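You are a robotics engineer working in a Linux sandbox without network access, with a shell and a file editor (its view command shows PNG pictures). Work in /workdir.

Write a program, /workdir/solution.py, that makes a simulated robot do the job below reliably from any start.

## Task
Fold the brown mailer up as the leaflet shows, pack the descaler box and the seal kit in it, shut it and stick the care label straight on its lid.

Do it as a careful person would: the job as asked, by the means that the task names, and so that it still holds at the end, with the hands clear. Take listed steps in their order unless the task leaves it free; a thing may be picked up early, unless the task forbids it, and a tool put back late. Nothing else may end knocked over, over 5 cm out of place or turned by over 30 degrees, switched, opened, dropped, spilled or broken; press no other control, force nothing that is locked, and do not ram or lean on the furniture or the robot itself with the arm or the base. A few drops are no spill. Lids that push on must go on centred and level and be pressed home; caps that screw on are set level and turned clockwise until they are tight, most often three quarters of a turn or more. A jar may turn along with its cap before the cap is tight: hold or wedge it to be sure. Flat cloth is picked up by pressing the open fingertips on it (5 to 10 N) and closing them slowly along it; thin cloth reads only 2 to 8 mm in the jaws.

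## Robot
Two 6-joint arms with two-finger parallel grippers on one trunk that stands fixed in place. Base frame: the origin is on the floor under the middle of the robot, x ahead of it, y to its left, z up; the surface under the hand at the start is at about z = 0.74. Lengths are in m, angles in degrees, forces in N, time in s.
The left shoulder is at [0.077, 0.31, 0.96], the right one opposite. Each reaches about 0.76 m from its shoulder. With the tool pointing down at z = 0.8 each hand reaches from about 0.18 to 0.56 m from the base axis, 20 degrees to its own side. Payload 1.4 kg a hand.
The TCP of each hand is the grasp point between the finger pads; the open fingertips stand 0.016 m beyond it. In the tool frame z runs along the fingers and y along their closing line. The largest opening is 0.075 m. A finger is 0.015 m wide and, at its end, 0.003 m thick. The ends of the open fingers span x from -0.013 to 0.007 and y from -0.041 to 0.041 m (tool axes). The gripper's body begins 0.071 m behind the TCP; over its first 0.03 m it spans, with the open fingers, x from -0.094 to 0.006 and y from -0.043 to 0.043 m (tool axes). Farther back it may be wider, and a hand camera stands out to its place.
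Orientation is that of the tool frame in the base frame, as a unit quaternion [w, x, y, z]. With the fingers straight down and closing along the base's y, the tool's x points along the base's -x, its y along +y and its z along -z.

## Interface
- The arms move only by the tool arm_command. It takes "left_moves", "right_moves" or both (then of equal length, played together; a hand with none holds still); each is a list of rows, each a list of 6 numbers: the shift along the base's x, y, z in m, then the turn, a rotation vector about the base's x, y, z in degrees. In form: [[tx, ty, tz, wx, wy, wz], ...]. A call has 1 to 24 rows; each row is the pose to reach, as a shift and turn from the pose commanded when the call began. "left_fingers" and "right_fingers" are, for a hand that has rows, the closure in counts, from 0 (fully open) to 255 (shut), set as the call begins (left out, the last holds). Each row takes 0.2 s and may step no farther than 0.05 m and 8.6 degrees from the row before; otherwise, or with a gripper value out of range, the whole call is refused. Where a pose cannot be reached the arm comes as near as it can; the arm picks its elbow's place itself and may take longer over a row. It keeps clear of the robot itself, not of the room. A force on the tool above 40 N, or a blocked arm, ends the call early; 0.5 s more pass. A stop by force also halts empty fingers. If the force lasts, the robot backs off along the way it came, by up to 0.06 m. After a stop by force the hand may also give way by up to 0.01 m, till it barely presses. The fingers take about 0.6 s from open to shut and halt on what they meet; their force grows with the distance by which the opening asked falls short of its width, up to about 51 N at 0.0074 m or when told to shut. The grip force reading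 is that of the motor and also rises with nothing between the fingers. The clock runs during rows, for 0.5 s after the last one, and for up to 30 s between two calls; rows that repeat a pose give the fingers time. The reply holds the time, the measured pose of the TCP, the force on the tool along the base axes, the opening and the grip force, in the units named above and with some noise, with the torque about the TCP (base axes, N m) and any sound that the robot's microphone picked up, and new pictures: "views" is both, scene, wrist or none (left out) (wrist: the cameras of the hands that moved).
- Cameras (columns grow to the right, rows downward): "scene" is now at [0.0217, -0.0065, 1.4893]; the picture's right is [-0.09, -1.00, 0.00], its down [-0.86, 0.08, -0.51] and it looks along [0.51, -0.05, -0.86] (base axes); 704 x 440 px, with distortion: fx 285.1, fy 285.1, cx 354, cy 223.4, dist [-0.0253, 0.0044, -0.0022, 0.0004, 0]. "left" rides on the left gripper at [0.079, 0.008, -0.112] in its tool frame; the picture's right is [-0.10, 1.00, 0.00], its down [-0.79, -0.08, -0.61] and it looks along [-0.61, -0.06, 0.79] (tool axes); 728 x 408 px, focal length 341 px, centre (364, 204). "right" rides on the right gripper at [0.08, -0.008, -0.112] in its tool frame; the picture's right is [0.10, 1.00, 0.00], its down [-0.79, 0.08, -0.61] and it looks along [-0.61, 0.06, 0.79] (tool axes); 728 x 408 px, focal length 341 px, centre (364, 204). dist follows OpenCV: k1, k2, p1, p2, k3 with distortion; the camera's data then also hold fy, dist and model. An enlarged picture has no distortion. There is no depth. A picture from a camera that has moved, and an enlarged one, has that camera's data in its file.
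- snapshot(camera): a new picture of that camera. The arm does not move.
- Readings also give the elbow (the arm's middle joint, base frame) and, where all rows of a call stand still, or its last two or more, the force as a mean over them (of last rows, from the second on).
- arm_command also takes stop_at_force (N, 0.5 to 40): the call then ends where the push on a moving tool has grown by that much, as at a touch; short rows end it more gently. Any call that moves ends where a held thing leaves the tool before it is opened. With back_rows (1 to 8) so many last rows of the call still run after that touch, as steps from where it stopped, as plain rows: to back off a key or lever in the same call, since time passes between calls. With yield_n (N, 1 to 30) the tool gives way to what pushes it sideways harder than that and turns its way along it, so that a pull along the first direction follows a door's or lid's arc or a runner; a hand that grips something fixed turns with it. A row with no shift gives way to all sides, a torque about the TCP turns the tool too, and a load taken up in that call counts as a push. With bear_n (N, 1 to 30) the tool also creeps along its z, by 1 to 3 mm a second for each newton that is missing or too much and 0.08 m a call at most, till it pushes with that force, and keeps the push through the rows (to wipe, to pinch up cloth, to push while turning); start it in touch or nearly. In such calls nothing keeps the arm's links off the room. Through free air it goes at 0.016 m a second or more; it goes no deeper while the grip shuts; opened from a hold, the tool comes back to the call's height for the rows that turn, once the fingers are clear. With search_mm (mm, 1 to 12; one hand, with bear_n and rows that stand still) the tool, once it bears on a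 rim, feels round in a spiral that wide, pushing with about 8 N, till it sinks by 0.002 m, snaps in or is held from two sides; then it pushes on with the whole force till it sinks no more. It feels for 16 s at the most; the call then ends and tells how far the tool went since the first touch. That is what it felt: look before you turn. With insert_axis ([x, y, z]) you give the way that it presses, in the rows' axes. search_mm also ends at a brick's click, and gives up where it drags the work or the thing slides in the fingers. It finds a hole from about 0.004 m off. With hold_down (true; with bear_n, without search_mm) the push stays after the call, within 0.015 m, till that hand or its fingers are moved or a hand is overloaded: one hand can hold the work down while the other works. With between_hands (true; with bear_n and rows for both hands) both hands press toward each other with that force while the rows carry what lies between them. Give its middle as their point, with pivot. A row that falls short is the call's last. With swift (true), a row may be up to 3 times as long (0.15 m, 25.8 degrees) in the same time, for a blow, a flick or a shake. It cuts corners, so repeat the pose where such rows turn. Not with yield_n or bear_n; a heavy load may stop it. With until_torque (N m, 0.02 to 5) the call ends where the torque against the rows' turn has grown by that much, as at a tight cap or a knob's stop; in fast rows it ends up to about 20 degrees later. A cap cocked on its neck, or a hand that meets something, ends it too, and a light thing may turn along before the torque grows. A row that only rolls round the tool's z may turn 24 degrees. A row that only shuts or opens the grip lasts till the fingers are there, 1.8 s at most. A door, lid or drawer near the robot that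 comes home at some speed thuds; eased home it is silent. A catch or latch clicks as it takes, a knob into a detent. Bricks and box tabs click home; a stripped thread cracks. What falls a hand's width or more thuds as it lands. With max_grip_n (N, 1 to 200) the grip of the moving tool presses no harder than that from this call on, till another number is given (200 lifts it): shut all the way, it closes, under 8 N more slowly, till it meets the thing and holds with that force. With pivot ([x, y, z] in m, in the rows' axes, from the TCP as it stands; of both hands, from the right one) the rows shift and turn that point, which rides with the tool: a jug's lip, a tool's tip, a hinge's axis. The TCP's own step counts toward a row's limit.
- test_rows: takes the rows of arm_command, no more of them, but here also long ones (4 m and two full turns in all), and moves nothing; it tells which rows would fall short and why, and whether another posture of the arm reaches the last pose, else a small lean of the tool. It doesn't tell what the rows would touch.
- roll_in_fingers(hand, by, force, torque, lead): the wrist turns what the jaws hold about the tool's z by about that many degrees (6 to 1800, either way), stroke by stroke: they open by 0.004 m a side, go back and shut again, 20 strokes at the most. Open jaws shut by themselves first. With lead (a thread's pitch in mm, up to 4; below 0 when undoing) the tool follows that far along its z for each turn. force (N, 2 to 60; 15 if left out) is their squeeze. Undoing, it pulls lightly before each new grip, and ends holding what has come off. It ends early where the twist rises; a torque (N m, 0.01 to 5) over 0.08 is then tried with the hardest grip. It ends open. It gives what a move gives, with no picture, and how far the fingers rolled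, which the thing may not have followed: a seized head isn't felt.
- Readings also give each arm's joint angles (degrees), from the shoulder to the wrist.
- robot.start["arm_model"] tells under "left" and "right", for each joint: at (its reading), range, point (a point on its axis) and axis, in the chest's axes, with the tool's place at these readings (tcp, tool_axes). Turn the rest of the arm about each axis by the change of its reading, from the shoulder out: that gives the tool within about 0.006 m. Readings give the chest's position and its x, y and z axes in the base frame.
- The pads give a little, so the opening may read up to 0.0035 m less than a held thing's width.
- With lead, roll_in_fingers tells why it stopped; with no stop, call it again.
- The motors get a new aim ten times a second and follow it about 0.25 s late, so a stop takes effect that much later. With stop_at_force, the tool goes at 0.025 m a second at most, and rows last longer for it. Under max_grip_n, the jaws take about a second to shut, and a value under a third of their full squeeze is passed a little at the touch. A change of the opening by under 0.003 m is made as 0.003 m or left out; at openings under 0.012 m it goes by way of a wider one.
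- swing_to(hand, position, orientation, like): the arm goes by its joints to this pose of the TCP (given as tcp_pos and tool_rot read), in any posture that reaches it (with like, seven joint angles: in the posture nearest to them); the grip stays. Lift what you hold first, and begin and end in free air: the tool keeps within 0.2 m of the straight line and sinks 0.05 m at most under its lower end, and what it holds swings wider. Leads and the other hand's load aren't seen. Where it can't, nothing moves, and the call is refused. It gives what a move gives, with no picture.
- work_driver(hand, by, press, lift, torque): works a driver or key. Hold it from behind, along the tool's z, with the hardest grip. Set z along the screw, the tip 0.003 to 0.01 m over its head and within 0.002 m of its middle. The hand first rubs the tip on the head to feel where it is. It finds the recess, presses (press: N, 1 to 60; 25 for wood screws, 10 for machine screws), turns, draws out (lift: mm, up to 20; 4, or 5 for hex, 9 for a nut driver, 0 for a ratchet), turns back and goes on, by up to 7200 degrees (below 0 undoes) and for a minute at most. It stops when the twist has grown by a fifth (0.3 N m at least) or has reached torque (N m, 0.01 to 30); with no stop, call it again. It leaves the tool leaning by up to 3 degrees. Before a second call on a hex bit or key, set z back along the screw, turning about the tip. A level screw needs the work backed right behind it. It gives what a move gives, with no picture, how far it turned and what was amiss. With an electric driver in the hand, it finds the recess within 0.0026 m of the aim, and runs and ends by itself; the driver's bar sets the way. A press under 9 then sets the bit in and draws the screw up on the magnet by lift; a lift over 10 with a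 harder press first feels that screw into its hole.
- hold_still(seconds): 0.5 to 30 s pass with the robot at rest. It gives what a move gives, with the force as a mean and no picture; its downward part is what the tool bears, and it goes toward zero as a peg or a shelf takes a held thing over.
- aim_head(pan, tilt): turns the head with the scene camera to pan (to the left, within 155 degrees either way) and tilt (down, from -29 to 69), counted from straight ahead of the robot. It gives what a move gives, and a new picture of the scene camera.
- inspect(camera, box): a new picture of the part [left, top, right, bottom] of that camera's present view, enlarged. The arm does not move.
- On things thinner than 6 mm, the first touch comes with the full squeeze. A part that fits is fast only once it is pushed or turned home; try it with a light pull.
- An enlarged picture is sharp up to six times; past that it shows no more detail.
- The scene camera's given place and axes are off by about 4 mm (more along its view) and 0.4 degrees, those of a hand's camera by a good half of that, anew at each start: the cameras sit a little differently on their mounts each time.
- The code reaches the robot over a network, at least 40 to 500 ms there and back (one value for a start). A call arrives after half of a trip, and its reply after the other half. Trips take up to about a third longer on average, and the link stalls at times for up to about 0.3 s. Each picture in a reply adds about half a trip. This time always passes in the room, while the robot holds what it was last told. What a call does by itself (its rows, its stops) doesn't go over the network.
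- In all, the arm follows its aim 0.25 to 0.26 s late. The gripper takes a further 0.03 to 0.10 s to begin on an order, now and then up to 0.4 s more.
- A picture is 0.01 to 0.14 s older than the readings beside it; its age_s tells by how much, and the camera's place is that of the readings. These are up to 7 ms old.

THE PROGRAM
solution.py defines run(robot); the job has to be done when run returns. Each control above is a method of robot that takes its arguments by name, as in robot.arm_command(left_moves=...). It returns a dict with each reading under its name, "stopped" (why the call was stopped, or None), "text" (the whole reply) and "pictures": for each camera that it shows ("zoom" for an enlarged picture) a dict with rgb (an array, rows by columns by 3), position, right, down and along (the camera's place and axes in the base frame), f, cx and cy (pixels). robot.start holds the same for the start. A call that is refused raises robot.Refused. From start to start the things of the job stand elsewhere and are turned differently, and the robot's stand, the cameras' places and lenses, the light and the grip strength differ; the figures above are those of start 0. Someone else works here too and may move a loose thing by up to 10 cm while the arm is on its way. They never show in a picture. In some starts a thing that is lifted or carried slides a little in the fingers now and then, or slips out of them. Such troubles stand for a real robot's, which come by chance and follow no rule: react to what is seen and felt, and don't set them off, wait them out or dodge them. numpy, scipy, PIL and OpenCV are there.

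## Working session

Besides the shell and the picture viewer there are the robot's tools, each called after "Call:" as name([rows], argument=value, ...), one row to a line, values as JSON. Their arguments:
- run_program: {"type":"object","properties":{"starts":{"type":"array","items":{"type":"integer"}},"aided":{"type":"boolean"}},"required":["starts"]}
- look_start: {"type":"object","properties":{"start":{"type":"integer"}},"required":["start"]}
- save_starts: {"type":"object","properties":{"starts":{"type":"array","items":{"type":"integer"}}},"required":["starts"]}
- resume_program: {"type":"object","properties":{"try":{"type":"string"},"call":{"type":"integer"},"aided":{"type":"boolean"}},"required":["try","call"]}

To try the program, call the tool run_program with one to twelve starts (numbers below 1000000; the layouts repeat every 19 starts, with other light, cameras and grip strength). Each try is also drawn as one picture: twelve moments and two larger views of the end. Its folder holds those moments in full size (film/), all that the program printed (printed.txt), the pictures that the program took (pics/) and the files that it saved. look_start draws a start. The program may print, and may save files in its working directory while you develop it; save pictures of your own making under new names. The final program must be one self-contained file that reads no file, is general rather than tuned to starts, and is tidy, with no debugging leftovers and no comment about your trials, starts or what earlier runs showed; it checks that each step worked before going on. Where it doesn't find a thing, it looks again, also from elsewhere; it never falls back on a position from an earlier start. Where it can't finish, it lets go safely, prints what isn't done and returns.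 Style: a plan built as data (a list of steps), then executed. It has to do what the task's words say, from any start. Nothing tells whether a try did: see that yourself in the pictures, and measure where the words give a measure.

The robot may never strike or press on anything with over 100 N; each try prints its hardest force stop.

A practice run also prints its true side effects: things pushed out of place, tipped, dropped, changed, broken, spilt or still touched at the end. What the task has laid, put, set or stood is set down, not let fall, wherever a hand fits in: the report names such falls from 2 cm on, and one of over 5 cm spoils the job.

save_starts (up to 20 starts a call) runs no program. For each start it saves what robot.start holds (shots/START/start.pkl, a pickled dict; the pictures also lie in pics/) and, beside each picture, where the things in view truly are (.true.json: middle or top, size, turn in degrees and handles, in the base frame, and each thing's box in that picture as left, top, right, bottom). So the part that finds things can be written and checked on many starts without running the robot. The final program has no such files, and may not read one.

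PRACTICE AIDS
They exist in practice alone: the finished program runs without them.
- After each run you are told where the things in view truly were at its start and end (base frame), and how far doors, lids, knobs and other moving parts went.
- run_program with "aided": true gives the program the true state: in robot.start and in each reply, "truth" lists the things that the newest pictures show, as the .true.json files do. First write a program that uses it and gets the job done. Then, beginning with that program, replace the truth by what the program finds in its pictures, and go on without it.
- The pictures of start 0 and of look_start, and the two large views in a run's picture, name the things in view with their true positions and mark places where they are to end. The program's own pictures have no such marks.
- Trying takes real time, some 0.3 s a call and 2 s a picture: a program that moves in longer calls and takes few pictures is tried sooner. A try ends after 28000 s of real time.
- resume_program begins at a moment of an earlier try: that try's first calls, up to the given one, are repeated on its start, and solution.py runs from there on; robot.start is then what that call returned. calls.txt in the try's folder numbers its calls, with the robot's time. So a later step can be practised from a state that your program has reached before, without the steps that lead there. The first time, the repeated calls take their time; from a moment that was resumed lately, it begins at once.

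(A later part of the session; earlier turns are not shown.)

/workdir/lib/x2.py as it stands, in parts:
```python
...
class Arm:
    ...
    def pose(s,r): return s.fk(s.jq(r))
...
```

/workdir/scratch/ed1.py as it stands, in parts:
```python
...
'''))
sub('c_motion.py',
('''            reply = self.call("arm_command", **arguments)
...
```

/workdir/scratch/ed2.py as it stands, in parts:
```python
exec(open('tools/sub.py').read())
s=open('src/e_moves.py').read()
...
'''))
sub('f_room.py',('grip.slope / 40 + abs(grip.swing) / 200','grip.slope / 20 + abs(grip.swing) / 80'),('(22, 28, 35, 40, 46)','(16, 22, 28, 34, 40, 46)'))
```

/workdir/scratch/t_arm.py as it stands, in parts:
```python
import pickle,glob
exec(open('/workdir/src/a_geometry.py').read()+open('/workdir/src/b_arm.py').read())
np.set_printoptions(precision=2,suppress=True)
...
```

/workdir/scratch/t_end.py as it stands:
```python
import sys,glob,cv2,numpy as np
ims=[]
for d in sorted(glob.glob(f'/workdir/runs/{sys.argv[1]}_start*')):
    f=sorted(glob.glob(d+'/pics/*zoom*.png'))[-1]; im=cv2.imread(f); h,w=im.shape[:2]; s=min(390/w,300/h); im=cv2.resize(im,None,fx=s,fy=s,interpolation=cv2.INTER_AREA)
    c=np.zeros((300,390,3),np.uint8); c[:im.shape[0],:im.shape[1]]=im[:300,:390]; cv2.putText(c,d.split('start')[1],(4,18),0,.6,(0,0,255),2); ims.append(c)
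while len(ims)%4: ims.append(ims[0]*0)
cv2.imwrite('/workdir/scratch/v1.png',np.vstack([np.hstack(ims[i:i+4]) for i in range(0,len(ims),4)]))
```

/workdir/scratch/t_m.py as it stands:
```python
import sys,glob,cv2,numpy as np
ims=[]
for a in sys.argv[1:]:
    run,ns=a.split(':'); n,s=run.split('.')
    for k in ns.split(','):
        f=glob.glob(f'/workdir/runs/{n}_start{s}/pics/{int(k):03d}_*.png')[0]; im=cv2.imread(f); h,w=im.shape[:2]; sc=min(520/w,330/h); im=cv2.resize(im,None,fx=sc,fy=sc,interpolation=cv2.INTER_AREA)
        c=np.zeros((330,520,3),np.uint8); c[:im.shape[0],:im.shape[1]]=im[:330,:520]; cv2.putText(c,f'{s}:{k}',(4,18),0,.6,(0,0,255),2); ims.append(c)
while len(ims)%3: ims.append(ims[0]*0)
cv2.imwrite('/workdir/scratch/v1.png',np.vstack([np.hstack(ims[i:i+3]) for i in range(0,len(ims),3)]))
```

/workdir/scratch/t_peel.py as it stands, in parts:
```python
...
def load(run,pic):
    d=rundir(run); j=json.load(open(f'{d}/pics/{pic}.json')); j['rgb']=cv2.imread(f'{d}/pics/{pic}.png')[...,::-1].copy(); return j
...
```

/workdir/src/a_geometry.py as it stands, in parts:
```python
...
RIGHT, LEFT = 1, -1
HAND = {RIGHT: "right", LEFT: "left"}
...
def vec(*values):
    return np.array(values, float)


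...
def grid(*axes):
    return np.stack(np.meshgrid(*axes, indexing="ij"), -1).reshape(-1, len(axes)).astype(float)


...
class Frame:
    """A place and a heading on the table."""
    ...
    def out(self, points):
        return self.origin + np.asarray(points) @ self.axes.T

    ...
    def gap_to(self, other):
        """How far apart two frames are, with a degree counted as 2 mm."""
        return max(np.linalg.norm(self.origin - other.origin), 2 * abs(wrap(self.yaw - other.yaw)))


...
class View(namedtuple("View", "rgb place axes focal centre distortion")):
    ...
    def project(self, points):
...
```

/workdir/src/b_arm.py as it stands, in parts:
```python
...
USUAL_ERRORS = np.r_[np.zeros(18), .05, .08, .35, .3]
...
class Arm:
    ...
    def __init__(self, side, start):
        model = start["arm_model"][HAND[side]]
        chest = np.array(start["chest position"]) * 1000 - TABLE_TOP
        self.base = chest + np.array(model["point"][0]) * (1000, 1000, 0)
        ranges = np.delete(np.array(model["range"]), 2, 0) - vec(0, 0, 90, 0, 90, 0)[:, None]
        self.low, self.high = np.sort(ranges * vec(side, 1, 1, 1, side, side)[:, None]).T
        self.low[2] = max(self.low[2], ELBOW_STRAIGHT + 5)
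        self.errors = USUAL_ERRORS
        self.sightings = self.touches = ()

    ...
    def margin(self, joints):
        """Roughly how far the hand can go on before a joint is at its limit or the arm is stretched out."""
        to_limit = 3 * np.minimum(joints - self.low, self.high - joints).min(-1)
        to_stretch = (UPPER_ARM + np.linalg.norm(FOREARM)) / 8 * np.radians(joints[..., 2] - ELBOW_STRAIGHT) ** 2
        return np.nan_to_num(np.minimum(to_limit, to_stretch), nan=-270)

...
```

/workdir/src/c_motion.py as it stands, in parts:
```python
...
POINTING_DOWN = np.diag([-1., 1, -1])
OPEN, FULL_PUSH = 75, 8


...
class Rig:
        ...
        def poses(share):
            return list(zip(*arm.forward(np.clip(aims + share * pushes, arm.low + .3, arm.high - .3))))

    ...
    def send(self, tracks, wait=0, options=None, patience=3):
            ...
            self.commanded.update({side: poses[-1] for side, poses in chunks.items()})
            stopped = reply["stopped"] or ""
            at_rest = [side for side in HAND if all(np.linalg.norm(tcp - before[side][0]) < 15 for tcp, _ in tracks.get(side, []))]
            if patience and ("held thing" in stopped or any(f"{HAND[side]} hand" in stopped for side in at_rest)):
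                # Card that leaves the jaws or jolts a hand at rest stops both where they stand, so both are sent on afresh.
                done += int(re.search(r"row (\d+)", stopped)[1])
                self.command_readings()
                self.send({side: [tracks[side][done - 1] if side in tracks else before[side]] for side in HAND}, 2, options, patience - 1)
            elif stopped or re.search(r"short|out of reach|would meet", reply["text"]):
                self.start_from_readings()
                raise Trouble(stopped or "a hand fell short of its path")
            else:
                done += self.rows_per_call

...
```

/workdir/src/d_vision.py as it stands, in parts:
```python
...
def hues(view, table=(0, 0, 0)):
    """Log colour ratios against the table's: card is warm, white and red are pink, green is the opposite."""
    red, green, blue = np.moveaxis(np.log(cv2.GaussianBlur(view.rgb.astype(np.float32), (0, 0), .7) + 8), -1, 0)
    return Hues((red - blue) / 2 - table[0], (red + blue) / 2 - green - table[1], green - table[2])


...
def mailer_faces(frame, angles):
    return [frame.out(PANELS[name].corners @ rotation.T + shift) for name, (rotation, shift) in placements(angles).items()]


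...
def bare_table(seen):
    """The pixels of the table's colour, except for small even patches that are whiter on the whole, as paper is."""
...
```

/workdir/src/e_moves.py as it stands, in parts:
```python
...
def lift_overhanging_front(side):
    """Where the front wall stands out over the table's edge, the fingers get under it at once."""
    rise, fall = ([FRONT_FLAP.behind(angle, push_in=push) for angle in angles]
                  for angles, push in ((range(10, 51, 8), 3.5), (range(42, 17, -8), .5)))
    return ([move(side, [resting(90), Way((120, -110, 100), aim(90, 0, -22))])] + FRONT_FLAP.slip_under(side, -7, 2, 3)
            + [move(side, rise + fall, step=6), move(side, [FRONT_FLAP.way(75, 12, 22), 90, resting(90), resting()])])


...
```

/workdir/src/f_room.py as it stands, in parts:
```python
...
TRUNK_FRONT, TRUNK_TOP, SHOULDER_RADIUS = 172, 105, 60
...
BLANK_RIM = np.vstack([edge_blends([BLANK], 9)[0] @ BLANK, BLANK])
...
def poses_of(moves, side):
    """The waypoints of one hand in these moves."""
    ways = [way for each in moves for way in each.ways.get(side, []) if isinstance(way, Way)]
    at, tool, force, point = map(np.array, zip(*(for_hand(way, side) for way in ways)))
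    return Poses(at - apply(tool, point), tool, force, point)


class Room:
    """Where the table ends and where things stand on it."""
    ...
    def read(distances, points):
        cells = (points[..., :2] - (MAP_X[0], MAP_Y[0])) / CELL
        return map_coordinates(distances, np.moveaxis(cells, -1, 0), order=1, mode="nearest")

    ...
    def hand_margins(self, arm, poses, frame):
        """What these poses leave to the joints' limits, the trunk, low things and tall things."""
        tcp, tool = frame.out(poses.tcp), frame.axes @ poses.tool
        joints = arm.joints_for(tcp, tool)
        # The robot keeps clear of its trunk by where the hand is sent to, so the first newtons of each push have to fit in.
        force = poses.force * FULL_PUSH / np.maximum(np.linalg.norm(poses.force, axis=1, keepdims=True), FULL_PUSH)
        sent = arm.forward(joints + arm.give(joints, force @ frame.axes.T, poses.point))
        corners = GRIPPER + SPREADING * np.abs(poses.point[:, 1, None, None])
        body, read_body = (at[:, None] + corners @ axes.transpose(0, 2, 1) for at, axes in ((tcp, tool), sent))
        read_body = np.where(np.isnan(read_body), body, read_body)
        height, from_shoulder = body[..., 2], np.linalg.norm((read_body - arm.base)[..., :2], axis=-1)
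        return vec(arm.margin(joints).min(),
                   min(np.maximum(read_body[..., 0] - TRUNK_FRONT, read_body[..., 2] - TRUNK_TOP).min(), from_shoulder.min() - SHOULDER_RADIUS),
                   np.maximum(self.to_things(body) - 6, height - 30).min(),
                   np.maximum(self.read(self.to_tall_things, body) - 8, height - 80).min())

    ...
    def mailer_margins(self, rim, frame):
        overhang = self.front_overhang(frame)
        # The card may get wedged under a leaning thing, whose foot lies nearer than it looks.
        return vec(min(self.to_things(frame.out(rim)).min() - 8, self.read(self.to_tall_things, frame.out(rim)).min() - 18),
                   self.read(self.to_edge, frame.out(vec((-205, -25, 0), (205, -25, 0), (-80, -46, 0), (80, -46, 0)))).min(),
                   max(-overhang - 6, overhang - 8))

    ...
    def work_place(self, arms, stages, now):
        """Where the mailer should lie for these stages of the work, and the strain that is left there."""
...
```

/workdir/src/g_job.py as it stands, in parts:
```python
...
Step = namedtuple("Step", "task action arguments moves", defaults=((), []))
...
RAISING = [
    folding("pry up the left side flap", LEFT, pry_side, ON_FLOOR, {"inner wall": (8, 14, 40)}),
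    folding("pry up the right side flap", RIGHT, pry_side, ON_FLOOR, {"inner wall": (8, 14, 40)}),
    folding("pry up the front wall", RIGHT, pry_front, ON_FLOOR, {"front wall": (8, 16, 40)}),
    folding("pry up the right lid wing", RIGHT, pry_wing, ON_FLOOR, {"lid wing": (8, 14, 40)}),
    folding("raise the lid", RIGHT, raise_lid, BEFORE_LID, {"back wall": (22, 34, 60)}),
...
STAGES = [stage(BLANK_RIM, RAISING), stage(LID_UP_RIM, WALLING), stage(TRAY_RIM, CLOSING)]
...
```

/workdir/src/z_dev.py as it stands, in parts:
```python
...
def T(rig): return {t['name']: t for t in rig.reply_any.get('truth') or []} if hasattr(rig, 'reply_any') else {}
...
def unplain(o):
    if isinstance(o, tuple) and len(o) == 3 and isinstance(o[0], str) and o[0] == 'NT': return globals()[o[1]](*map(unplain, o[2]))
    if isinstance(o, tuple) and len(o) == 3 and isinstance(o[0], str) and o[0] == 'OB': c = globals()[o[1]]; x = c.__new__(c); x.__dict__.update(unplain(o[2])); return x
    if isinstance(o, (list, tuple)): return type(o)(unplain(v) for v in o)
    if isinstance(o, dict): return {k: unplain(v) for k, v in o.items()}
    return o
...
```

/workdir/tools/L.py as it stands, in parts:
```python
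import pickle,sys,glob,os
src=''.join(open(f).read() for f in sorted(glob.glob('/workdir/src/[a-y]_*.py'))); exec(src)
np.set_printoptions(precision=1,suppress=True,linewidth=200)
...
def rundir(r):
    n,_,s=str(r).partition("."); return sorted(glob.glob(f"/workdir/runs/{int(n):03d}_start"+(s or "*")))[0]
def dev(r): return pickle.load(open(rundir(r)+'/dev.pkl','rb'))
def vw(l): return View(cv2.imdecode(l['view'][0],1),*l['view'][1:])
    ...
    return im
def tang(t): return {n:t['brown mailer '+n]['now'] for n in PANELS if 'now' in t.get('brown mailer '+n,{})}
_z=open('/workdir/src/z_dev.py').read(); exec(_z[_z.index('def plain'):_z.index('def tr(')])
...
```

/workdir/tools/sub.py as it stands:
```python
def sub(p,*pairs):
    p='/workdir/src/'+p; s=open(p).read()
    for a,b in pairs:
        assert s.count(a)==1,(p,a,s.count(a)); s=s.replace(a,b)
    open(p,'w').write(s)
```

```bash
cd /workdir && cp solution.py scratch/solution_final_136.py && rm -rf scratch/src_bak_136 && cp -r src scratch/src_bak_136 && python3 scratch/t_end.py 136; sed -n '150,225p' runs/136_start771/calls.txt | tr '\n' ';' | cut -c1-2500; ls runs/136_start771
```

```text
150 360.1 s test_rows;151 360.2 s test_rows;152 360.2 s test_rows;153 360.3 s test_rows;154 360.4 s test_rows;155 365.8 s arm_command;156 366.8 s arm_command;157 366.9 s inspect;158 369.2 s arm_command;159 371.0 s arm_command;160 375.0 s arm_command;161 377.8 s arm_command;162 381.8 s arm_command;163 384.4 s arm_command;164 388.2 s arm_command;165 392.2 s arm_command;166 396.0 s arm_command;167 400.2 s arm_command;168 401.4 s arm_command;169 402.8 s arm_command;170 402.9 s inspect;171 403.5 s test_rows;172 407.7 s arm_command;173 407.8 s inspect;174 408.3 s test_rows;175 413.7 s arm_command;176 414.7 s arm_command;177 414.8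 s inspect;178 417.1 s arm_command;179 418.9 s arm_command;180 419.7 s swing_to;181 420.6 s swing_to;182 421.8 s arm_command;183 423.8 s arm_command;184 425.0 s arm_command;185 430.4 s arm_command;186 432.2 s arm_command;187 435.8 s arm_command;188 435.9 s inspect;189 450.1 s arm_command;190 452.7 s arm_command;191 452.8 s test_rows;192 458.2 s arm_command;193 459.2 s arm_command;194 459.3 s inspect;195 461.6 s arm_command;196 463.4 s arm_command;197 464.2 s swing_to;198 465.1 s swing_to;199 466.3 s arm_command;200 468.2 s arm_command;201 469.4 s arm_command;202 474.8 s arm_command;203 476.6 s arm_command;204 480.2 s arm_command;205 480.3 s inspect;206 493.9 s arm_command;207 496.5 s arm_command;208 496.6 s test_rows;209 502.0 s arm_command;210 503.0 s arm_command;211 503.1 s inspect;212 505.5 s arm_command;213 507.3 s arm_command;214 508.1 s swing_to;215 509.0 s swing_to;216 510.2 s arm_command;217 512.2 s arm_command;218 513.4 s arm_command;219 518.8 s arm_command;220 520.6 s arm_command;221 524.2 s arm_command;
calls.txt
film
film.png
pics
printed.txt
solution.py
```

View /workdir/scratch/v1.png

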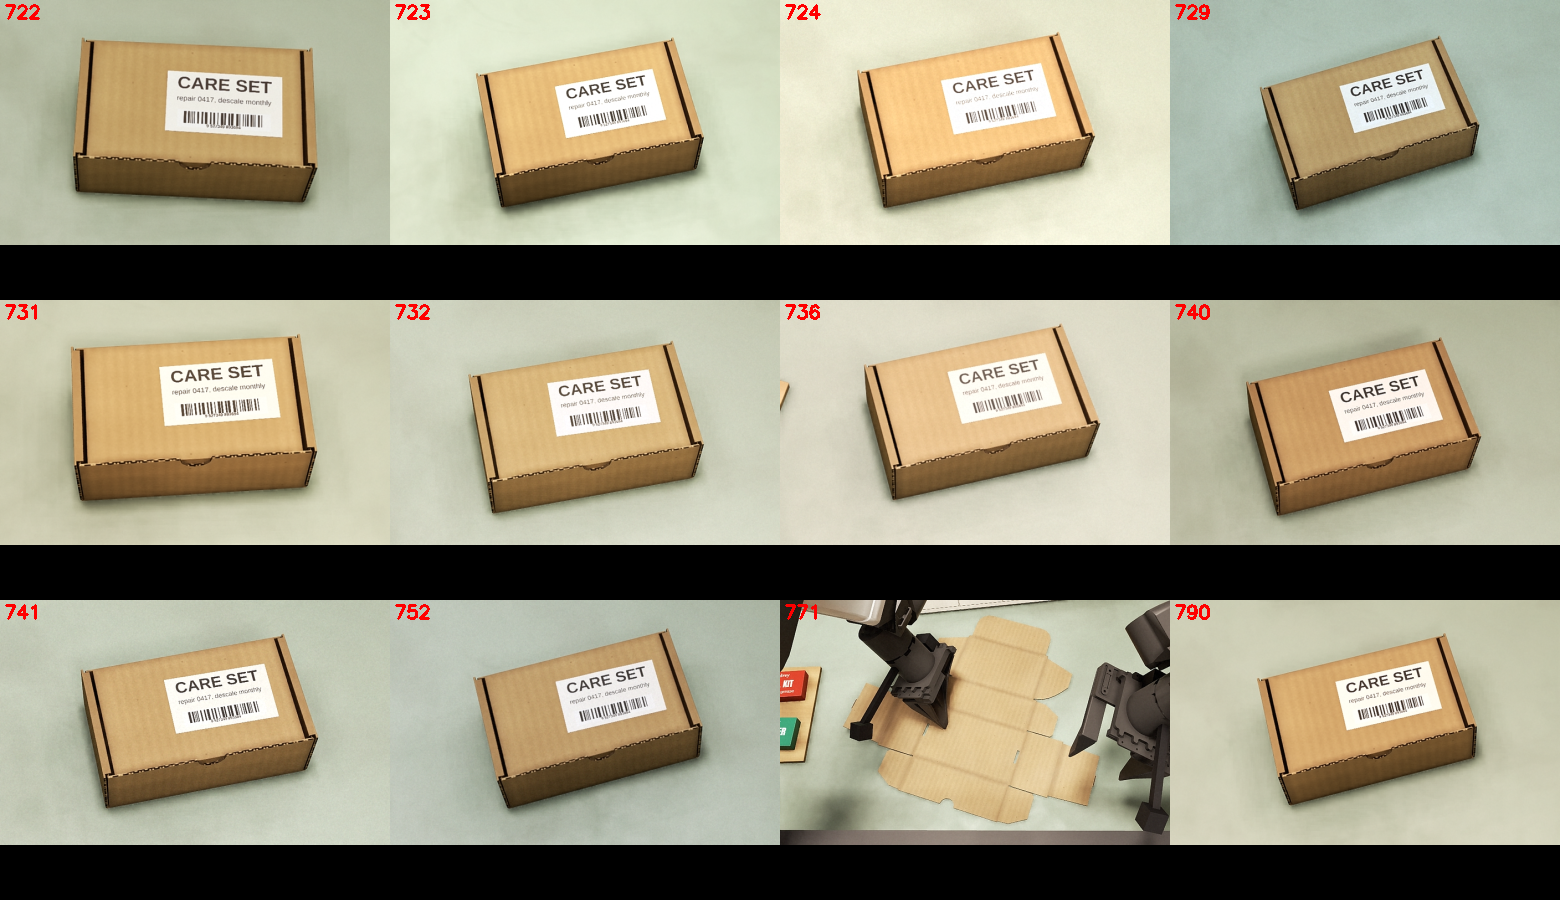

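```bash
cd /workdir && cat > scratch/t_mg.py <<'EOF'
exec(open('/workdir/tools/L.py').read())
def per_step(J,f):
    for st in RAISING+[Step('lift overhang',0,(),lift_overhanging_front(RIGHT))]:
        print(f'  {st.task[:28]:28}',*[J.room.hand_margins(J.rig.arms[s],poses_of(st.moves,s),f).round().astype(int) for s in HAND if any(s in m.ways for m in st.moves)])
    print('  mailer',J.room.mailer_margins(BLANK_RIM,f))
for run in ('135_start676','135_start733'):
    J=unplain(pickle.load(open(glob.glob(f'/workdir/runs/{run}/s06_*.pkl')[0],'rb'))[2])
    for f in (J.frame,Frame(325,66,-107)):
        print(run,f.pose); per_step(J,f)
EOF
python3 scratch/t_mg.py; sed -n 110,160p src/e_moves.py
```

```text
135_start676 [ 332.7   57.9 -102.5]
  pry up the left side flap    [120  35 119  78] [95 74 50 86]
  pry up the right side flap   [122   2  44  39] [107  89 100  98]
  pry up the front wall        [107  19 111  80] [107  89 100  98]
  pry up the right lid wing    [79 78 59 41] [107  89 100  98]
  raise the lid                [122  78  46  18] [ 86   5 103  56]
  fold up the back wall        [116  11  46  18] [107  92  53  99]
  straighten the right lid win [116  78 111  80] [107  92  53  99]
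  lift overhang                [118 -31 111  80]
  mailer [-10.1  87.9  42.5]
135_start676 [ 325.   66. -107.]
  pry up the left side flap    [106  18 122  78] [86 77 48 91]
  pry up the right side flap   [107  -4  57  55] [96 90 92 98]
  pry up the front wall        [ 96   4 122  86] [96 90 92 98]
  pry up the right lid wing    [94 68 69 53] [96 90 92 98]
  raise the lid                [106  60  37  26] [91  7 96 56]
  fold up the back wall        [101  -7  46  16] [ 96 101  53 106]
  straighten the right lid win [107  68 122  86] [ 96 101  53 106]
  lift overhang                [ 98 -39 122  86]
  mailer [-1.7 65.2 33.1]
135_start733 [ 344.4    7.3 -102.2]
  pry up the left side flap    [116  41  53  38] [106  74  78  60]
  pry up the right side flap   [120   9  28  -3] [122  89  80  78]
  pry up the front wall        [114  24  21  14] [122  89  80  78]
  pry up the right lid wing    [99 68 65 46] [122  89  80  78]
  raise the lid                [120  68  14  -1] [95  4 21  6]
  fold up the back wall        [109  18  38  -1] [122  91  82  80]
  straighten the right lid win [103  68  84  61] [122  91  82  80]
  lift overhang                [114 -29  11 -16]
  mailer [-1.8 96.7 54.4]
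135_start733 [ 325.   66. -107.]
  pry up the left side flap    [104  11  53   9] [89 66 33 56]
  pry up the right side flap   [105  -3  57  28] [98 79 78 66]
  pry up the front wall        [97 -4  1 -1] [98 79 78 66]
  pry up the right lid wing    [97 69 71 57] [98 79 78 66]
  raise the lid                [103  61  38  27] [81 -3 12 -1]
  fold up the back wall        [99 -7 46 -4] [98 90 43 76]
  straighten the right lid win [105  69  84  57] [98 90 43 76]
  lift overhang                [ 98 -39 -10 -15]
  mailer [-9.7 65.2 37.1]
def lift_overhanging_front(side):
    """Where the front wall stands out over the table's edge, the fingers get under it at once."""
    rise, fall = ([FRONT_FLAP.behind(angle, push_in=push) for angle in angles]
                  for angles, push in ((range(10, 51, 8), 3.5), (range(42, 17, -8), .5)))
    return ([move(side, [resting(90), Way((120, -110, 100), aim(90, 0, -22))])] + FRONT_FLAP.slip_under(side, -7, 2, 3)
            + [move(side, rise + fall, step=6), move(side, [FRONT_FLAP.way(75, 12, 22), 90, resting(90), resting()])])


def behind_lid(angle, radius, tilt=50, push=0, u=58, lean=0):
    """The closed fingers behind the lid, which stands in line with the back wall at this angle."""
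    normal = vec(0, -sin(angle), cos(angle))
    on_lid = vec(u, 46 + radius * cos(angle), HALF_CARD + radius * sin(angle))
    return Way(on_lid - normal * (6 * sin(angle) + 2 * abs(cos(angle)) + HALF_CARD), aim(0, tilt, lean), push * normal)


def bearing_lid(angle, push=0):
    return behind_lid(angle, 105, push=push, u=62, lean=np.interp(angle, (15, 55), (-10, 0)))


def raising_lid(angle, push=.4):
    way = behind_lid(angle, np.interp(angle, (20, 70, 90, 120), (110, 105, 85, 50)),
                     np.interp(angle, (10, 40, 130, 150), (54, 50, 50, 45)), push,
                     np.interp(angle, (10, 45, 80), (75, 70, 58)), np.interp(angle, (20, 60), (-18, 0)))
    return way._replace(force=way.force + np.interp(angle, (30, 70), (-1.5, 0)) * X)


BESIDE_LID = [Way((125, 147, 55), aim(0, 50, -10)), Way((165, 120, 105), aim(0, 40))]


def raise_lid(side):
    """Gets under the lid by way of its wing, raises it with the back wall and lets it down again."""
    wedge = [Way((u, 156, z), aim(0, tilt, -18), -push * X) for u, z, tilt, push in ((98, 5, 46, 0), (88, 4, 52, 1), (77, 4, 54, 1.5))]
    return WING_FLAP.slip_under(side) + [
        move(side, [WING_FLAP.behind(angle, angle + 6, 1, .4) for angle in (20, 26, 32)], step=8),
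        move(side, wedge, step=5),
        move(side, [raising_lid(angle) for angle in (5, 10, 15, 20, 30, 40)], step=8),
        move(side, [raising_lid(angle) for angle in (50, 60, 70, 80, 85)], step=12),
        move(side, [bearing_lid(angle) for angle in range(75, 14, -10)], step=12),
        move(side, BESIDE_LID + [resting()])]


def crease_back_wall(side):
    """Folds the back wall far over, so that it springs back to upright."""
    return [move(side, BESIDE_LID[::-1] + [bearing_lid(15)], 0),
            move(side, [bearing_lid(angle, .2) for angle in range(25, 76, 10)]
                 + [raising_lid(angle) for angle in range(80, 131, 10)], step=12),
            move(side, [raising_lid(140, 1), raising_lid(150, 2), raising_lid(158, 3), raising_lid(165, 4)], step=10, wait=40),
            move(side, [behind_lid(angle, 48) for angle in range(150, 74, -10)], step=8),
            move(side, [Way((150, 75, 70), aim(0, 45)), Way((190, 60, 100), aim(0, 35)), resting()])]
```

```bash
cd /workdir && python3 - <<'EOF'
exec(open('tools/sub.py').read())
sub('b_arm.py',('''        self.errors = USUAL_ERRORS
''','''        self.errors, self.berth = USUAL_ERRORS, 0
'''))
sub('c_motion.py',('''            elif stopped or re.search(r"short|out of reach|would meet", reply["text"]):
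''','''            elif stopped or re.search(r"short|out of reach|would meet", reply["text"]):
                for side in tracks:
                    self.arms[side].berth += WIDER_BERTH * ("robot's body" in reply["text"])
'''),
('OPEN, FULL_PUSH = 75, 8','OPEN, FULL_PUSH = 75, 8\nWIDER_BERTH = 5  # An arm that was kept off the trunk is given so much more room from then on.'))
sub('f_room.py',('''        return vec(arm.margin(joints).min(),
                   min(np.maximum(read_body[..., 0] - TRUNK_FRONT, read_body[..., 2] - TRUNK_TOP).min(), from_shoulder.min() - SHOULDER_RADIUS),
''','''        to_trunk = min(np.maximum(read_body[..., 0] - TRUNK_FRONT, read_body[..., 2] - TRUNK_TOP).min(),
                       from_shoulder.min() - SHOULDER_RADIUS) - arm.berth
        return vec(arm.margin(joints).min(),
                   min(to_trunk, 3 * to_trunk - 10),  # The last millimetres count threefold, as the robot will not move without them.
'''))
EOF
cat > scratch/t_l11.py <<'EOF'
import sys
t=open('/workdir/tools/L.py').read()
if sys.argv[1]=='old': t=t.replace('/workdir/src/[a-y]','/workdir/scratch/src_bak_136/[a-y]')
exec(t)
for run in ('133.600','133.638','133.657','133.676','133.695','135.676','135.714','135.733'):
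    J=unplain(pickle.load(open(glob.glob(rundir(run)+'/s03_*.pkl')[0],'rb'))[2]); D=dev(run)
    for a in J.rig.arms.values(): a.berth=0
    r=[r for r in D['rooms'] if Frame(*r['frame']).gap_to(J.frame)<3][-1]; T={}
    for x in D['rooms']: T.update(x['truth'])
    room=Room(vw(r),r['table'],mailer_faces(J.frame,{}),[Frame(*g) for g in r['goods']],Frame(*r['label']))
    m=r['truth']['brown mailer']; e=J.frame.pose[:2]-np.array(m['centre'][:2])*1000
    g,s_=room.work_place(J.rig.arms,STAGES,J.frame)
    print(run,g.pose.round(),round(s_,1),room.mailer_margins(BLANK_RIM,g).round(),*[room.hand_margins(J.rig.arms[s],STAGES[0].poses[s],g).round() for s in HAND],'true tip',(g.out(BLANK_RIM)[:,:2]-e)[g.out(BLANK_RIM)[:,0].argmax()].round(),flush=True)
print({k:v for k,v in T.items() if 'leaflet' in k})
EOF
python3 scratch/t_l11.py old > scratch/o0.txt & cd /workdir; python3 scratch/t_l11.py new > scratch/o1.txt; wait; cat scratch/o0.txt scratch/o1.txt
```

```text
133.600 [ 331.   49. -109.] 7.1 [ 1. 58. 35.] [92. -5. 27. 11.] [84. 10. 22. 11.] true tip [577.  29.]
133.638 [ 341.   21. -104.] 6.3 [-3. 87. 50.] [98.  2. 20.  5.] [97. 10. 29. 12.] true tip [589.  21.]
133.657 [ 337.   39. -108.] 7.4 [-2. 74. 46.] [94. -5. 27.  6.] [87. 14. 29. 11.] true tip [584.  16.]
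133.676 [ 326.   35. -106.] 7.1 [-0. 69. 34.] [95. -5. 28.  8.] [92.  4. 53. 96.] true tip [580.  24.]
133.695 [ 343.   61. -101.] 6.4 [-4. 82. 29.] [77.  2. 45. 21.] [ 81.   1.  37. 106.] true tip [584.  59.]
135.676 [ 333.   28. -102.] 8.2 [-12.  86.  39.] [94.  3. 25. 11.] [91.  3. 71. 95.] true tip [588.  33.]
135.714 [ 345.   30. -104.] 7.7 [-10.  88.  50.] [95.  3. 24.  9.] [96. 10. 29. 16.] true tip [592.  25.]
135.733 [ 331.   35. -109.] 7.4 [ 5. 61. 39.] [87. -5. 22.  2.] [87.  6. 24. 11.] true tip [575.  13.]
{}
133.600 [ 341.   25. -102.] 8.8 [-11.  92.  44.] [91.  6. 26. 12.] [91.  4. 29.  9.] true tip [588.  27.]
133.638 [ 345.   21. -104.] 7.5 [-7. 91. 54.] [94.  6. 20.  7.] [96. 13. 29. 16.] true tip [593.  21.]
133.657 [ 345.   27. -104.] 8.4 [-11.  91.  54.] [94.  5. 21.  7.] [96. 13. 29. 16.] true tip [593.  22.]
133.676 [ 335.   23. -102.] 8.4 [-9. 88. 43.] [95.  5. 20.  6.] [94.  6. 64. 96.] true tip [589.  28.]
133.695 [ 347.   61. -101.] 7.7 [-8. 86. 33.] [74.  6. 44. 21.] [ 84.   4.  37. 102.] true tip [588.  59.]
135.676 [ 335.   27. -102.] 9.2 [-13.  88.  41.] [93.  4. 24.  9.] [92.  5. 72. 93.] true tip [590.  32.]
135.714 [ 347.   30. -104.] 8.8 [-12.  90.  52.] [93.  4. 24.  9.] [95. 12. 29. 18.] true tip [594.  25.]
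135.733 [ 347.   21. -104.] 8.7 [-11.  93.  52.] [94.  6. 20.  6.] [96. 11. 29. 14.] true tip [593.  21.]
{}
```

```bash
cd /workdir && cat > scratch/t_l11b.py <<'EOF'
import sys
t=open('/workdir/tools/L.py').read().replace("; exec(src)","; src=src.replace('X, 58.6, 0, 0)','X, 58.6, 0, '+sys.argv[1]+')'); exec(src)")
exec(t)
for run in ('133.600','133.638','133.657','133.676','133.695','135.676','135.714','135.733'):
    J=unplain(pickle.load(open(glob.glob(rundir(run)+'/s03_*.pkl')[0],'rb'))[2]); D=dev(run)
    for a in J.rig.arms.values(): a.berth=0
    r=[r for r in D['rooms'] if Frame(*r['frame']).gap_to(J.frame)<3][-1]
    room=Room(vw(r),r['table'],mailer_faces(J.frame,{}),[Frame(*g) for g in r['goods']],Frame(*r['label']))
    m=r['truth']['brown mailer']; e=J.frame.pose[:2]-np.array(m['centre'][:2])*1000
    g,s_=room.work_place(J.rig.arms,STAGES,J.frame)
    print(run,g.pose.round(),round(s_,1),room.mailer_margins(BLANK_RIM,g).round(),*[[int(room.hand_margins(J.rig.arms[s],poses_of(st.moves,s),g)[1]) for st in RAISING] for s in HAND],'tip',(g.out(BLANK_RIM)[:,:2]-e)[g.out(BLANK_RIM)[:,0].argmax()].round(),flush=True)
EOF
python3 scratch/t_l11b.py 0 > scratch/o0.txt & cd /workdir; python3 scratch/t_l11b.py 7 > scratch/o1.txt; wait; cat scratch/o0.txt scratch/o1.txt; python3 scratch/t_m.py 136.752:$(ls runs/136_start752/pics | grep zoom.png | cut -c1-3 | awk '$1>240 && $1<275' | head -3 | tr '\n' ',' | sed 's/,$//') 136.790:$(ls runs/136_start790/pics | grep zoom.png | cut -c1-3 | awk '$1>200 && $1<275' | head -3 | tr '\n' ',' | sed 's/,$//')
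```

```text
133.600 [ 341.   25. -102.] 8.8 [-11.  92.  44.] [37, 6, 22, 77, 77, 14, 77] [74, 89, 89, 89, 3, 90, 90] tip [588.  27.]
133.638 [ 345.   21. -104.] 7.5 [-7. 91. 54.] [39, 6, 23, 77, 77, 15, 77] [83, 97, 97, 97, 13, 104, 104] tip [593.  21.]
133.657 [ 345.   27. -104.] 8.4 [-11.  91.  54.] [38, 4, 22, 77, 77, 14, 77] [83, 97, 97, 97, 13, 103, 103] tip [593.  22.]
133.676 [ 335.   23. -102.] 8.4 [-9. 88. 43.] [37, 4, 22, 73, 73, 14, 73] [75, 89, 89, 89, 5, 92, 92] tip [589.  28.]
133.695 [ 347.   61. -101.] 7.7 [-8. 86. 33.] [38, 6, 23, 83, 82, 15, 78] [73, 88, 88, 88, 3, 90, 90] tip [588.  59.]
135.676 [ 335.   27. -102.] 9.2 [-13.  88.  41.] [37, 4, 22, 76, 76, 13, 76] [75, 89, 89, 89, 5, 92, 92] tip [590.  32.]
135.714 [ 347.   30. -104.] 8.8 [-12.  90.  52.] [38, 3, 23, 78, 78, 13, 77] [82, 95, 95, 95, 11, 102, 102] tip [594.  25.]
135.733 [ 347.   21. -104.] 8.7 [-11.  93.  52.] [39, 6, 23, 77, 77, 15, 77] [81, 94, 94, 94, 11, 101, 101] tip [593.  21.]
133.600 [345.  20. -99.] 10.0 [-15. 104.  49.] [47, 5, 28, 81, 81, 26, 80] [57, 84, 84, 84, 0, 84, 84] tip [592.  34.]
133.638 [ 345.    3. -100.] 7.9 [ -7. 105.  52.] [48, 5, 30, 72, 72, 26, 72] [60, 88, 88, 88, 5, 88, 88] tip [593.  12.]
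133.657 [ 347.    9. -100.] 9.2 [-12. 107.  58.] [49, 6, 32, 73, 73, 27, 73] [61, 89, 89, 89, 6, 89, 89] tip [595.  13.]
133.676 [ 341.   17. -100.] 9.9 [-16. 101.  48.] [47, 3, 31, 77, 77, 25, 77] [62, 90, 90, 90, 7, 90, 90] tip [595.  22.]
133.695 [357.  47. -96.] 9.5 [-21. 107.  47.] [61, 20, 35, 93, 93, 41, 93] [55, 82, 82, 82, 2, 82, 82] tip [598.  69.]
135.676 [ 341.   22. -100.] 11.5 [-23. 101.  48.] [47, 2, 31, 80, 80, 25, 80] [61, 90, 90, 90, 7, 90, 90] tip [596.  28.]
135.714 [ 349.   12. -100.] 9.9 [-15. 105.  56.] [49, 6, 32, 74, 74, 27, 74] [60, 89, 89, 89, 5, 89, 89] tip [597.  16.]
135.733 [ 349.    6. -100.] 9.7 [-14. 109.  56.] [50, 7, 32, 75, 75, 29, 75] [60, 87, 87, 87, 4, 87, 87] tip [595.  15.]
```

View /workdir/scratch/v1.png

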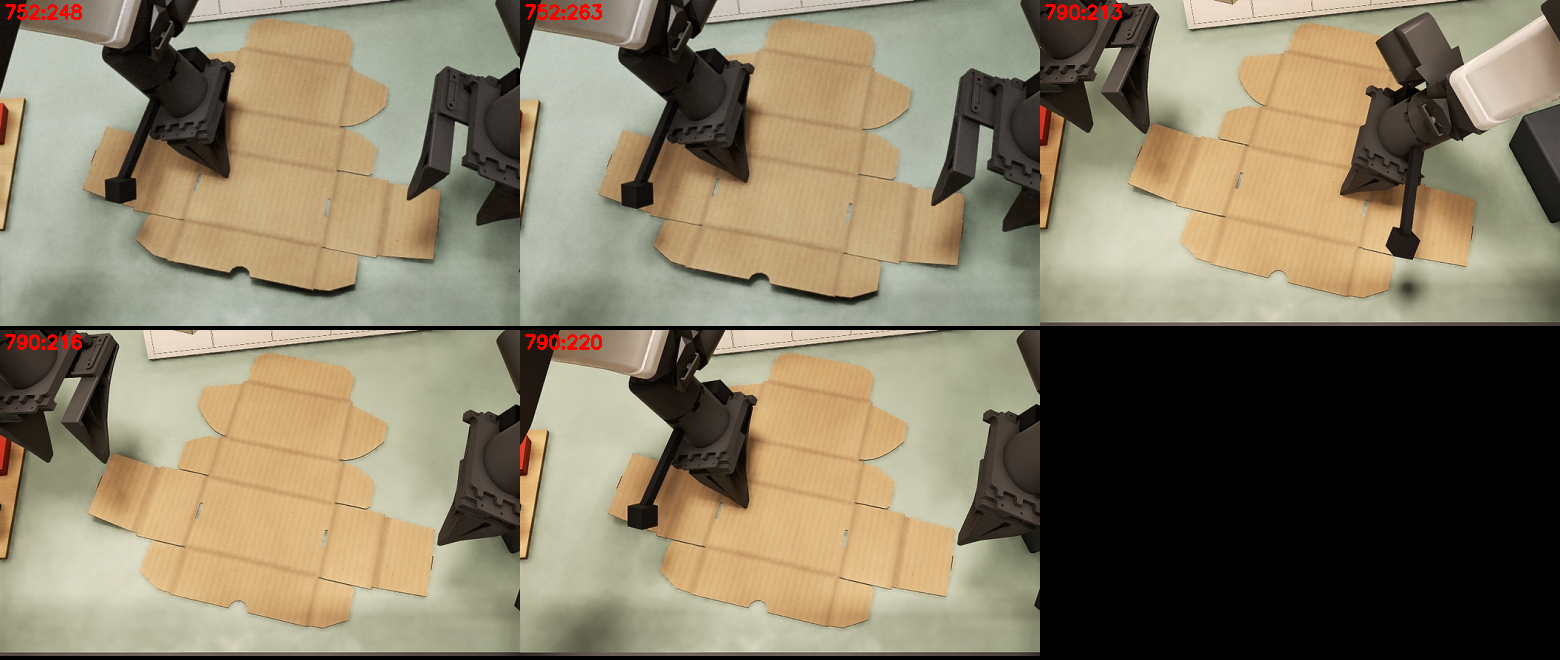

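```bash
cd /workdir && python3 scratch/t_l11b.py -5 > scratch/o0.txt & cd /workdir; python3 scratch/t_l11b.py -9 > scratch/o1.txt; wait; cat scratch/o0.txt scratch/o1.txt
```

```text
133.600 [ 339.   33. -104.] 8.2 [-8. 81. 41.] [30, 6, 14, 73, 72, 5, 73] [87, 91, 91, 91, 7, 98, 98] tip [586.  33.]
133.638 [ 340.   28. -106.] 6.4 [-2. 80. 49.] [30, 4, 14, 72, 70, 4, 72] [93, 96, 96, 96, 13, 105, 105] tip [588.  19.]
133.657 [ 341.   32. -106.] 7.5 [-6. 82. 49.] [30, 3, 14, 72, 70, 4, 70] [93, 96, 96, 96, 13, 106, 106] tip [589.  18.]
133.676 [ 331.   30. -104.] 7.5 [-6. 78. 40.] [29, 3, 14, 71, 71, 3, 71] [85, 89, 89, 89, 5, 96, 96] tip [585.  26.]
133.695 [ 343.   70. -103.] 6.8 [-4. 75. 31.] [29, 6, 14, 72, 72, 5, 72] [83, 88, 88, 88, 4, 94, 94] tip [584.  67.]
135.676 [ 331.   30. -104.] 8.4 [-9. 77. 36.] [28, 3, 14, 71, 70, 2, 71] [85, 89, 89, 89, 5, 96, 96] tip [586.  27.]
135.714 [ 339.   70. -104.] 9.4 [-12.  85.  48.] [30, 5, 15, 72, 72, 5, 72] [84, 88, 88, 88, 5, 95, 95] tip [586.  65.]
135.733 [ 343.   26. -106.] 7.8 [-7. 82. 48.] [30, 5, 14, 71, 71, 5, 71] [91, 94, 94, 94, 11, 103, 103] tip [588.  17.]
133.600 [ 339.   33. -104.] 8.2 [-8. 81. 41.] [30, 14, 14, 73, 72, 5, 73] [95, 91, 91, 91, 7, 98, 98] tip [586.  33.]
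133.638 [ 340.   28. -106.] 6.4 [-2. 80. 49.] [30, 12, 14, 72, 70, 4, 72] [101, 96, 96, 96, 13, 105, 105] tip [588.  19.]
133.657 [ 341.   32. -106.] 7.4 [-6. 82. 49.] [30, 12, 14, 72, 70, 4, 70] [101, 96, 96, 96, 13, 106, 106] tip [589.  18.]
133.676 [ 331.   30. -104.] 7.5 [-6. 78. 40.] [29, 12, 14, 71, 71, 3, 71] [93, 89, 89, 89, 5, 96, 96] tip [585.  26.]
133.695 [ 343.   70. -103.] 6.8 [-4. 75. 31.] [29, 14, 14, 72, 72, 5, 72] [91, 88, 88, 88, 4, 94, 94] tip [584.  67.]
135.676 [ 331.   30. -104.] 8.4 [-9. 77. 36.] [28, 12, 14, 71, 70, 2, 71] [93, 89, 89, 89, 5, 96, 96] tip [586.  27.]
135.714 [ 339.   70. -104.] 9.4 [-12.  85.  48.] [30, 13, 15, 72, 72, 5, 72] [92, 88, 88, 88, 5, 95, 95] tip [586.  65.]
135.733 [ 343.   26. -106.] 7.8 [-7. 82. 48.] [30, 13, 14, 71, 71, 5, 71] [99, 94, 94, 94, 11, 103, 103] tip [588.  17.]
```

```bash
cd /workdir && cat > scratch/t_gap.py <<'EOF'
exec(open('/workdir/tools/L.py').read())
ims=[]
for run in ('135.733','135.676','133.695'):
    D=dev(run); r=D['rooms'][-1]; f=Frame(*r['frame']); room=Room(vw(r),r['table'],mailer_faces(f,{}),[Frame(*g) for g in r['goods']],Frame(*r['label']))
    l=[l for l in D['looks'] if Frame(*l['out'][0]).gap_to(f)<2][0]; v=vw(l)
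    xs,ys=np.arange(630,560,-.25),np.arange(90,-40,-.25); P=grid(xs,ys,[0]); px=v.project(P).astype(np.float32)-.5
    im=cv2.remap(v.rgb[...,::-1].copy(),px[:,0].reshape(len(xs),-1),px[:,1].reshape(len(xs),-1),1)
    d=room.read(room.to_tall_things,P).reshape(len(xs),-1); im[np.abs(d)<.3]=(0,0,255)
    for x in range(570,630,10): cv2.putText(im,f'-{x}',(0,int((630-x)*4)+4),0,.4,(255,0,0))
    print(run,f.pose,room.mailer_margins(BLANK_RIM,f)); ims.append(im)
cv2.imwrite('scratch/v1.png',np.hstack(ims))
EOF
python3 scratch/t_gap.py
```

```text
135.733 [ 343.8    7.3 -102.3] [-9.2 95.8 53.8]
135.676 [ 332.3   57.8 -102.5] [-10.3  87.4  42.1]
133.695 [ 343.8   34.2 -102.1] [-5.2 80.3 29.8]
```

View /workdir/scratch/v1.png

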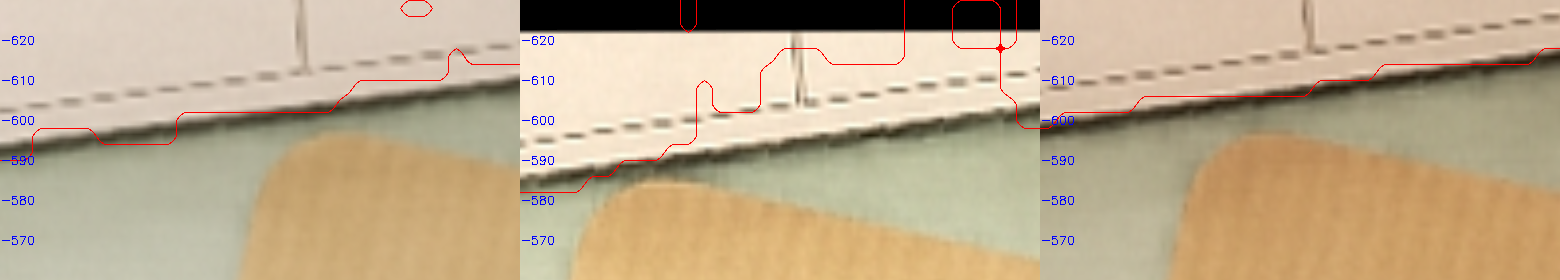

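```bash
cd /workdir && cat > scratch/t_p.py <<'EOF'
exec(open('/workdir/tools/L.py').read())
D=dev(sys.argv[1]); r=D['rooms'][int(sys.argv[2])]
v=vw(r); seen=hues(v,r['table']); print(r['table'].round(3).tolist())
pink = seen.pink - .1 * np.maximum(seen.light, 0)
alike = np.uint8((np.abs(seen.warm) < .075) & (np.abs(pink + .02) < .06) & (seen.light > -1))
steps = cv2.morphologyEx(np.exp(seen.light) + 2 * seen.pink, cv2.MORPH_GRADIENT, np.ones((3, 3)))
even = cv2.erode(alike & (steps < .085), np.ones((3, 3)))
n, patches, sizes, cen = cv2.connectedComponentsWithStats(even, connectivity=4)
areas=sizes[:,4]
for k in np.argsort(-areas)[1:14]:
    m=patches==k
    print(k,areas[k],cen[k].round(),[round(float(c[m].mean()),3) for c in seen], v.rgb[m].mean(0).round())
rng=np.random.default_rng(1); col=rng.integers(60,255,(n,3)); col[0]=0
b=bare_table(seen); im=v.rgb[...,::-1].copy(); im[b==0]=(im[b==0]*.6+(0,0,80)).astype(np.uint8)
c=np.s_[40:200,220:480]
cv2.imwrite('scratch/v1.png',cv2.resize(np.hstack([im[c],col[patches].astype(np.uint8)[c],np.dstack([alike*255]*3)[c]]),None,fx=2,fy=2,interpolation=0))
EOF
python3 scratch/t_p.py 135.676 -1
```

```text
[0.06599999964237213, -0.06700000166893005, 5.408999919891357]
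20 92417 [277. 219.] [0.009, -0.01, -0.047] [206. 206. 177.]
113 1661 [679. 420.] [-0.046, 0.047, 0.16] [254. 254. 244.]
114 1536 [ 31. 425.] [-0.029, 0.045, 0.144] [254. 250. 235.]
110 362 [ 11. 365.] [0.062, 0.033, -0.187] [196. 177. 150.]
100 148 [272. 151.] [0.004, 0.045, 0.109] [254. 241. 219.]
112 44 [ 24. 388.] [0.064, 0.035, -0.164] [201. 182. 153.]
78 42 [443. 114.] [0.068, 0.021, -0.101] [213. 194. 161.]
79 40 [260. 120.] [0.006, 0.044, 0.108] [254. 242. 219.]
95 38 [311. 144.] [0.012, 0.047, 0.104] [255. 240. 217.]
21 28 [259.  35.] [0.005, 0.047, 0.111] [255. 242. 220.]
39 28 [98. 48.] [0.045, -0.059, -0.569] [117. 118.  92.]
102 25 [296. 150.] [0.014, 0.047, 0.096] [253. 238. 215.]
4 24 [235.   8.] [-0.002, 0.047, 0.115] [254. 243. 223.]
```

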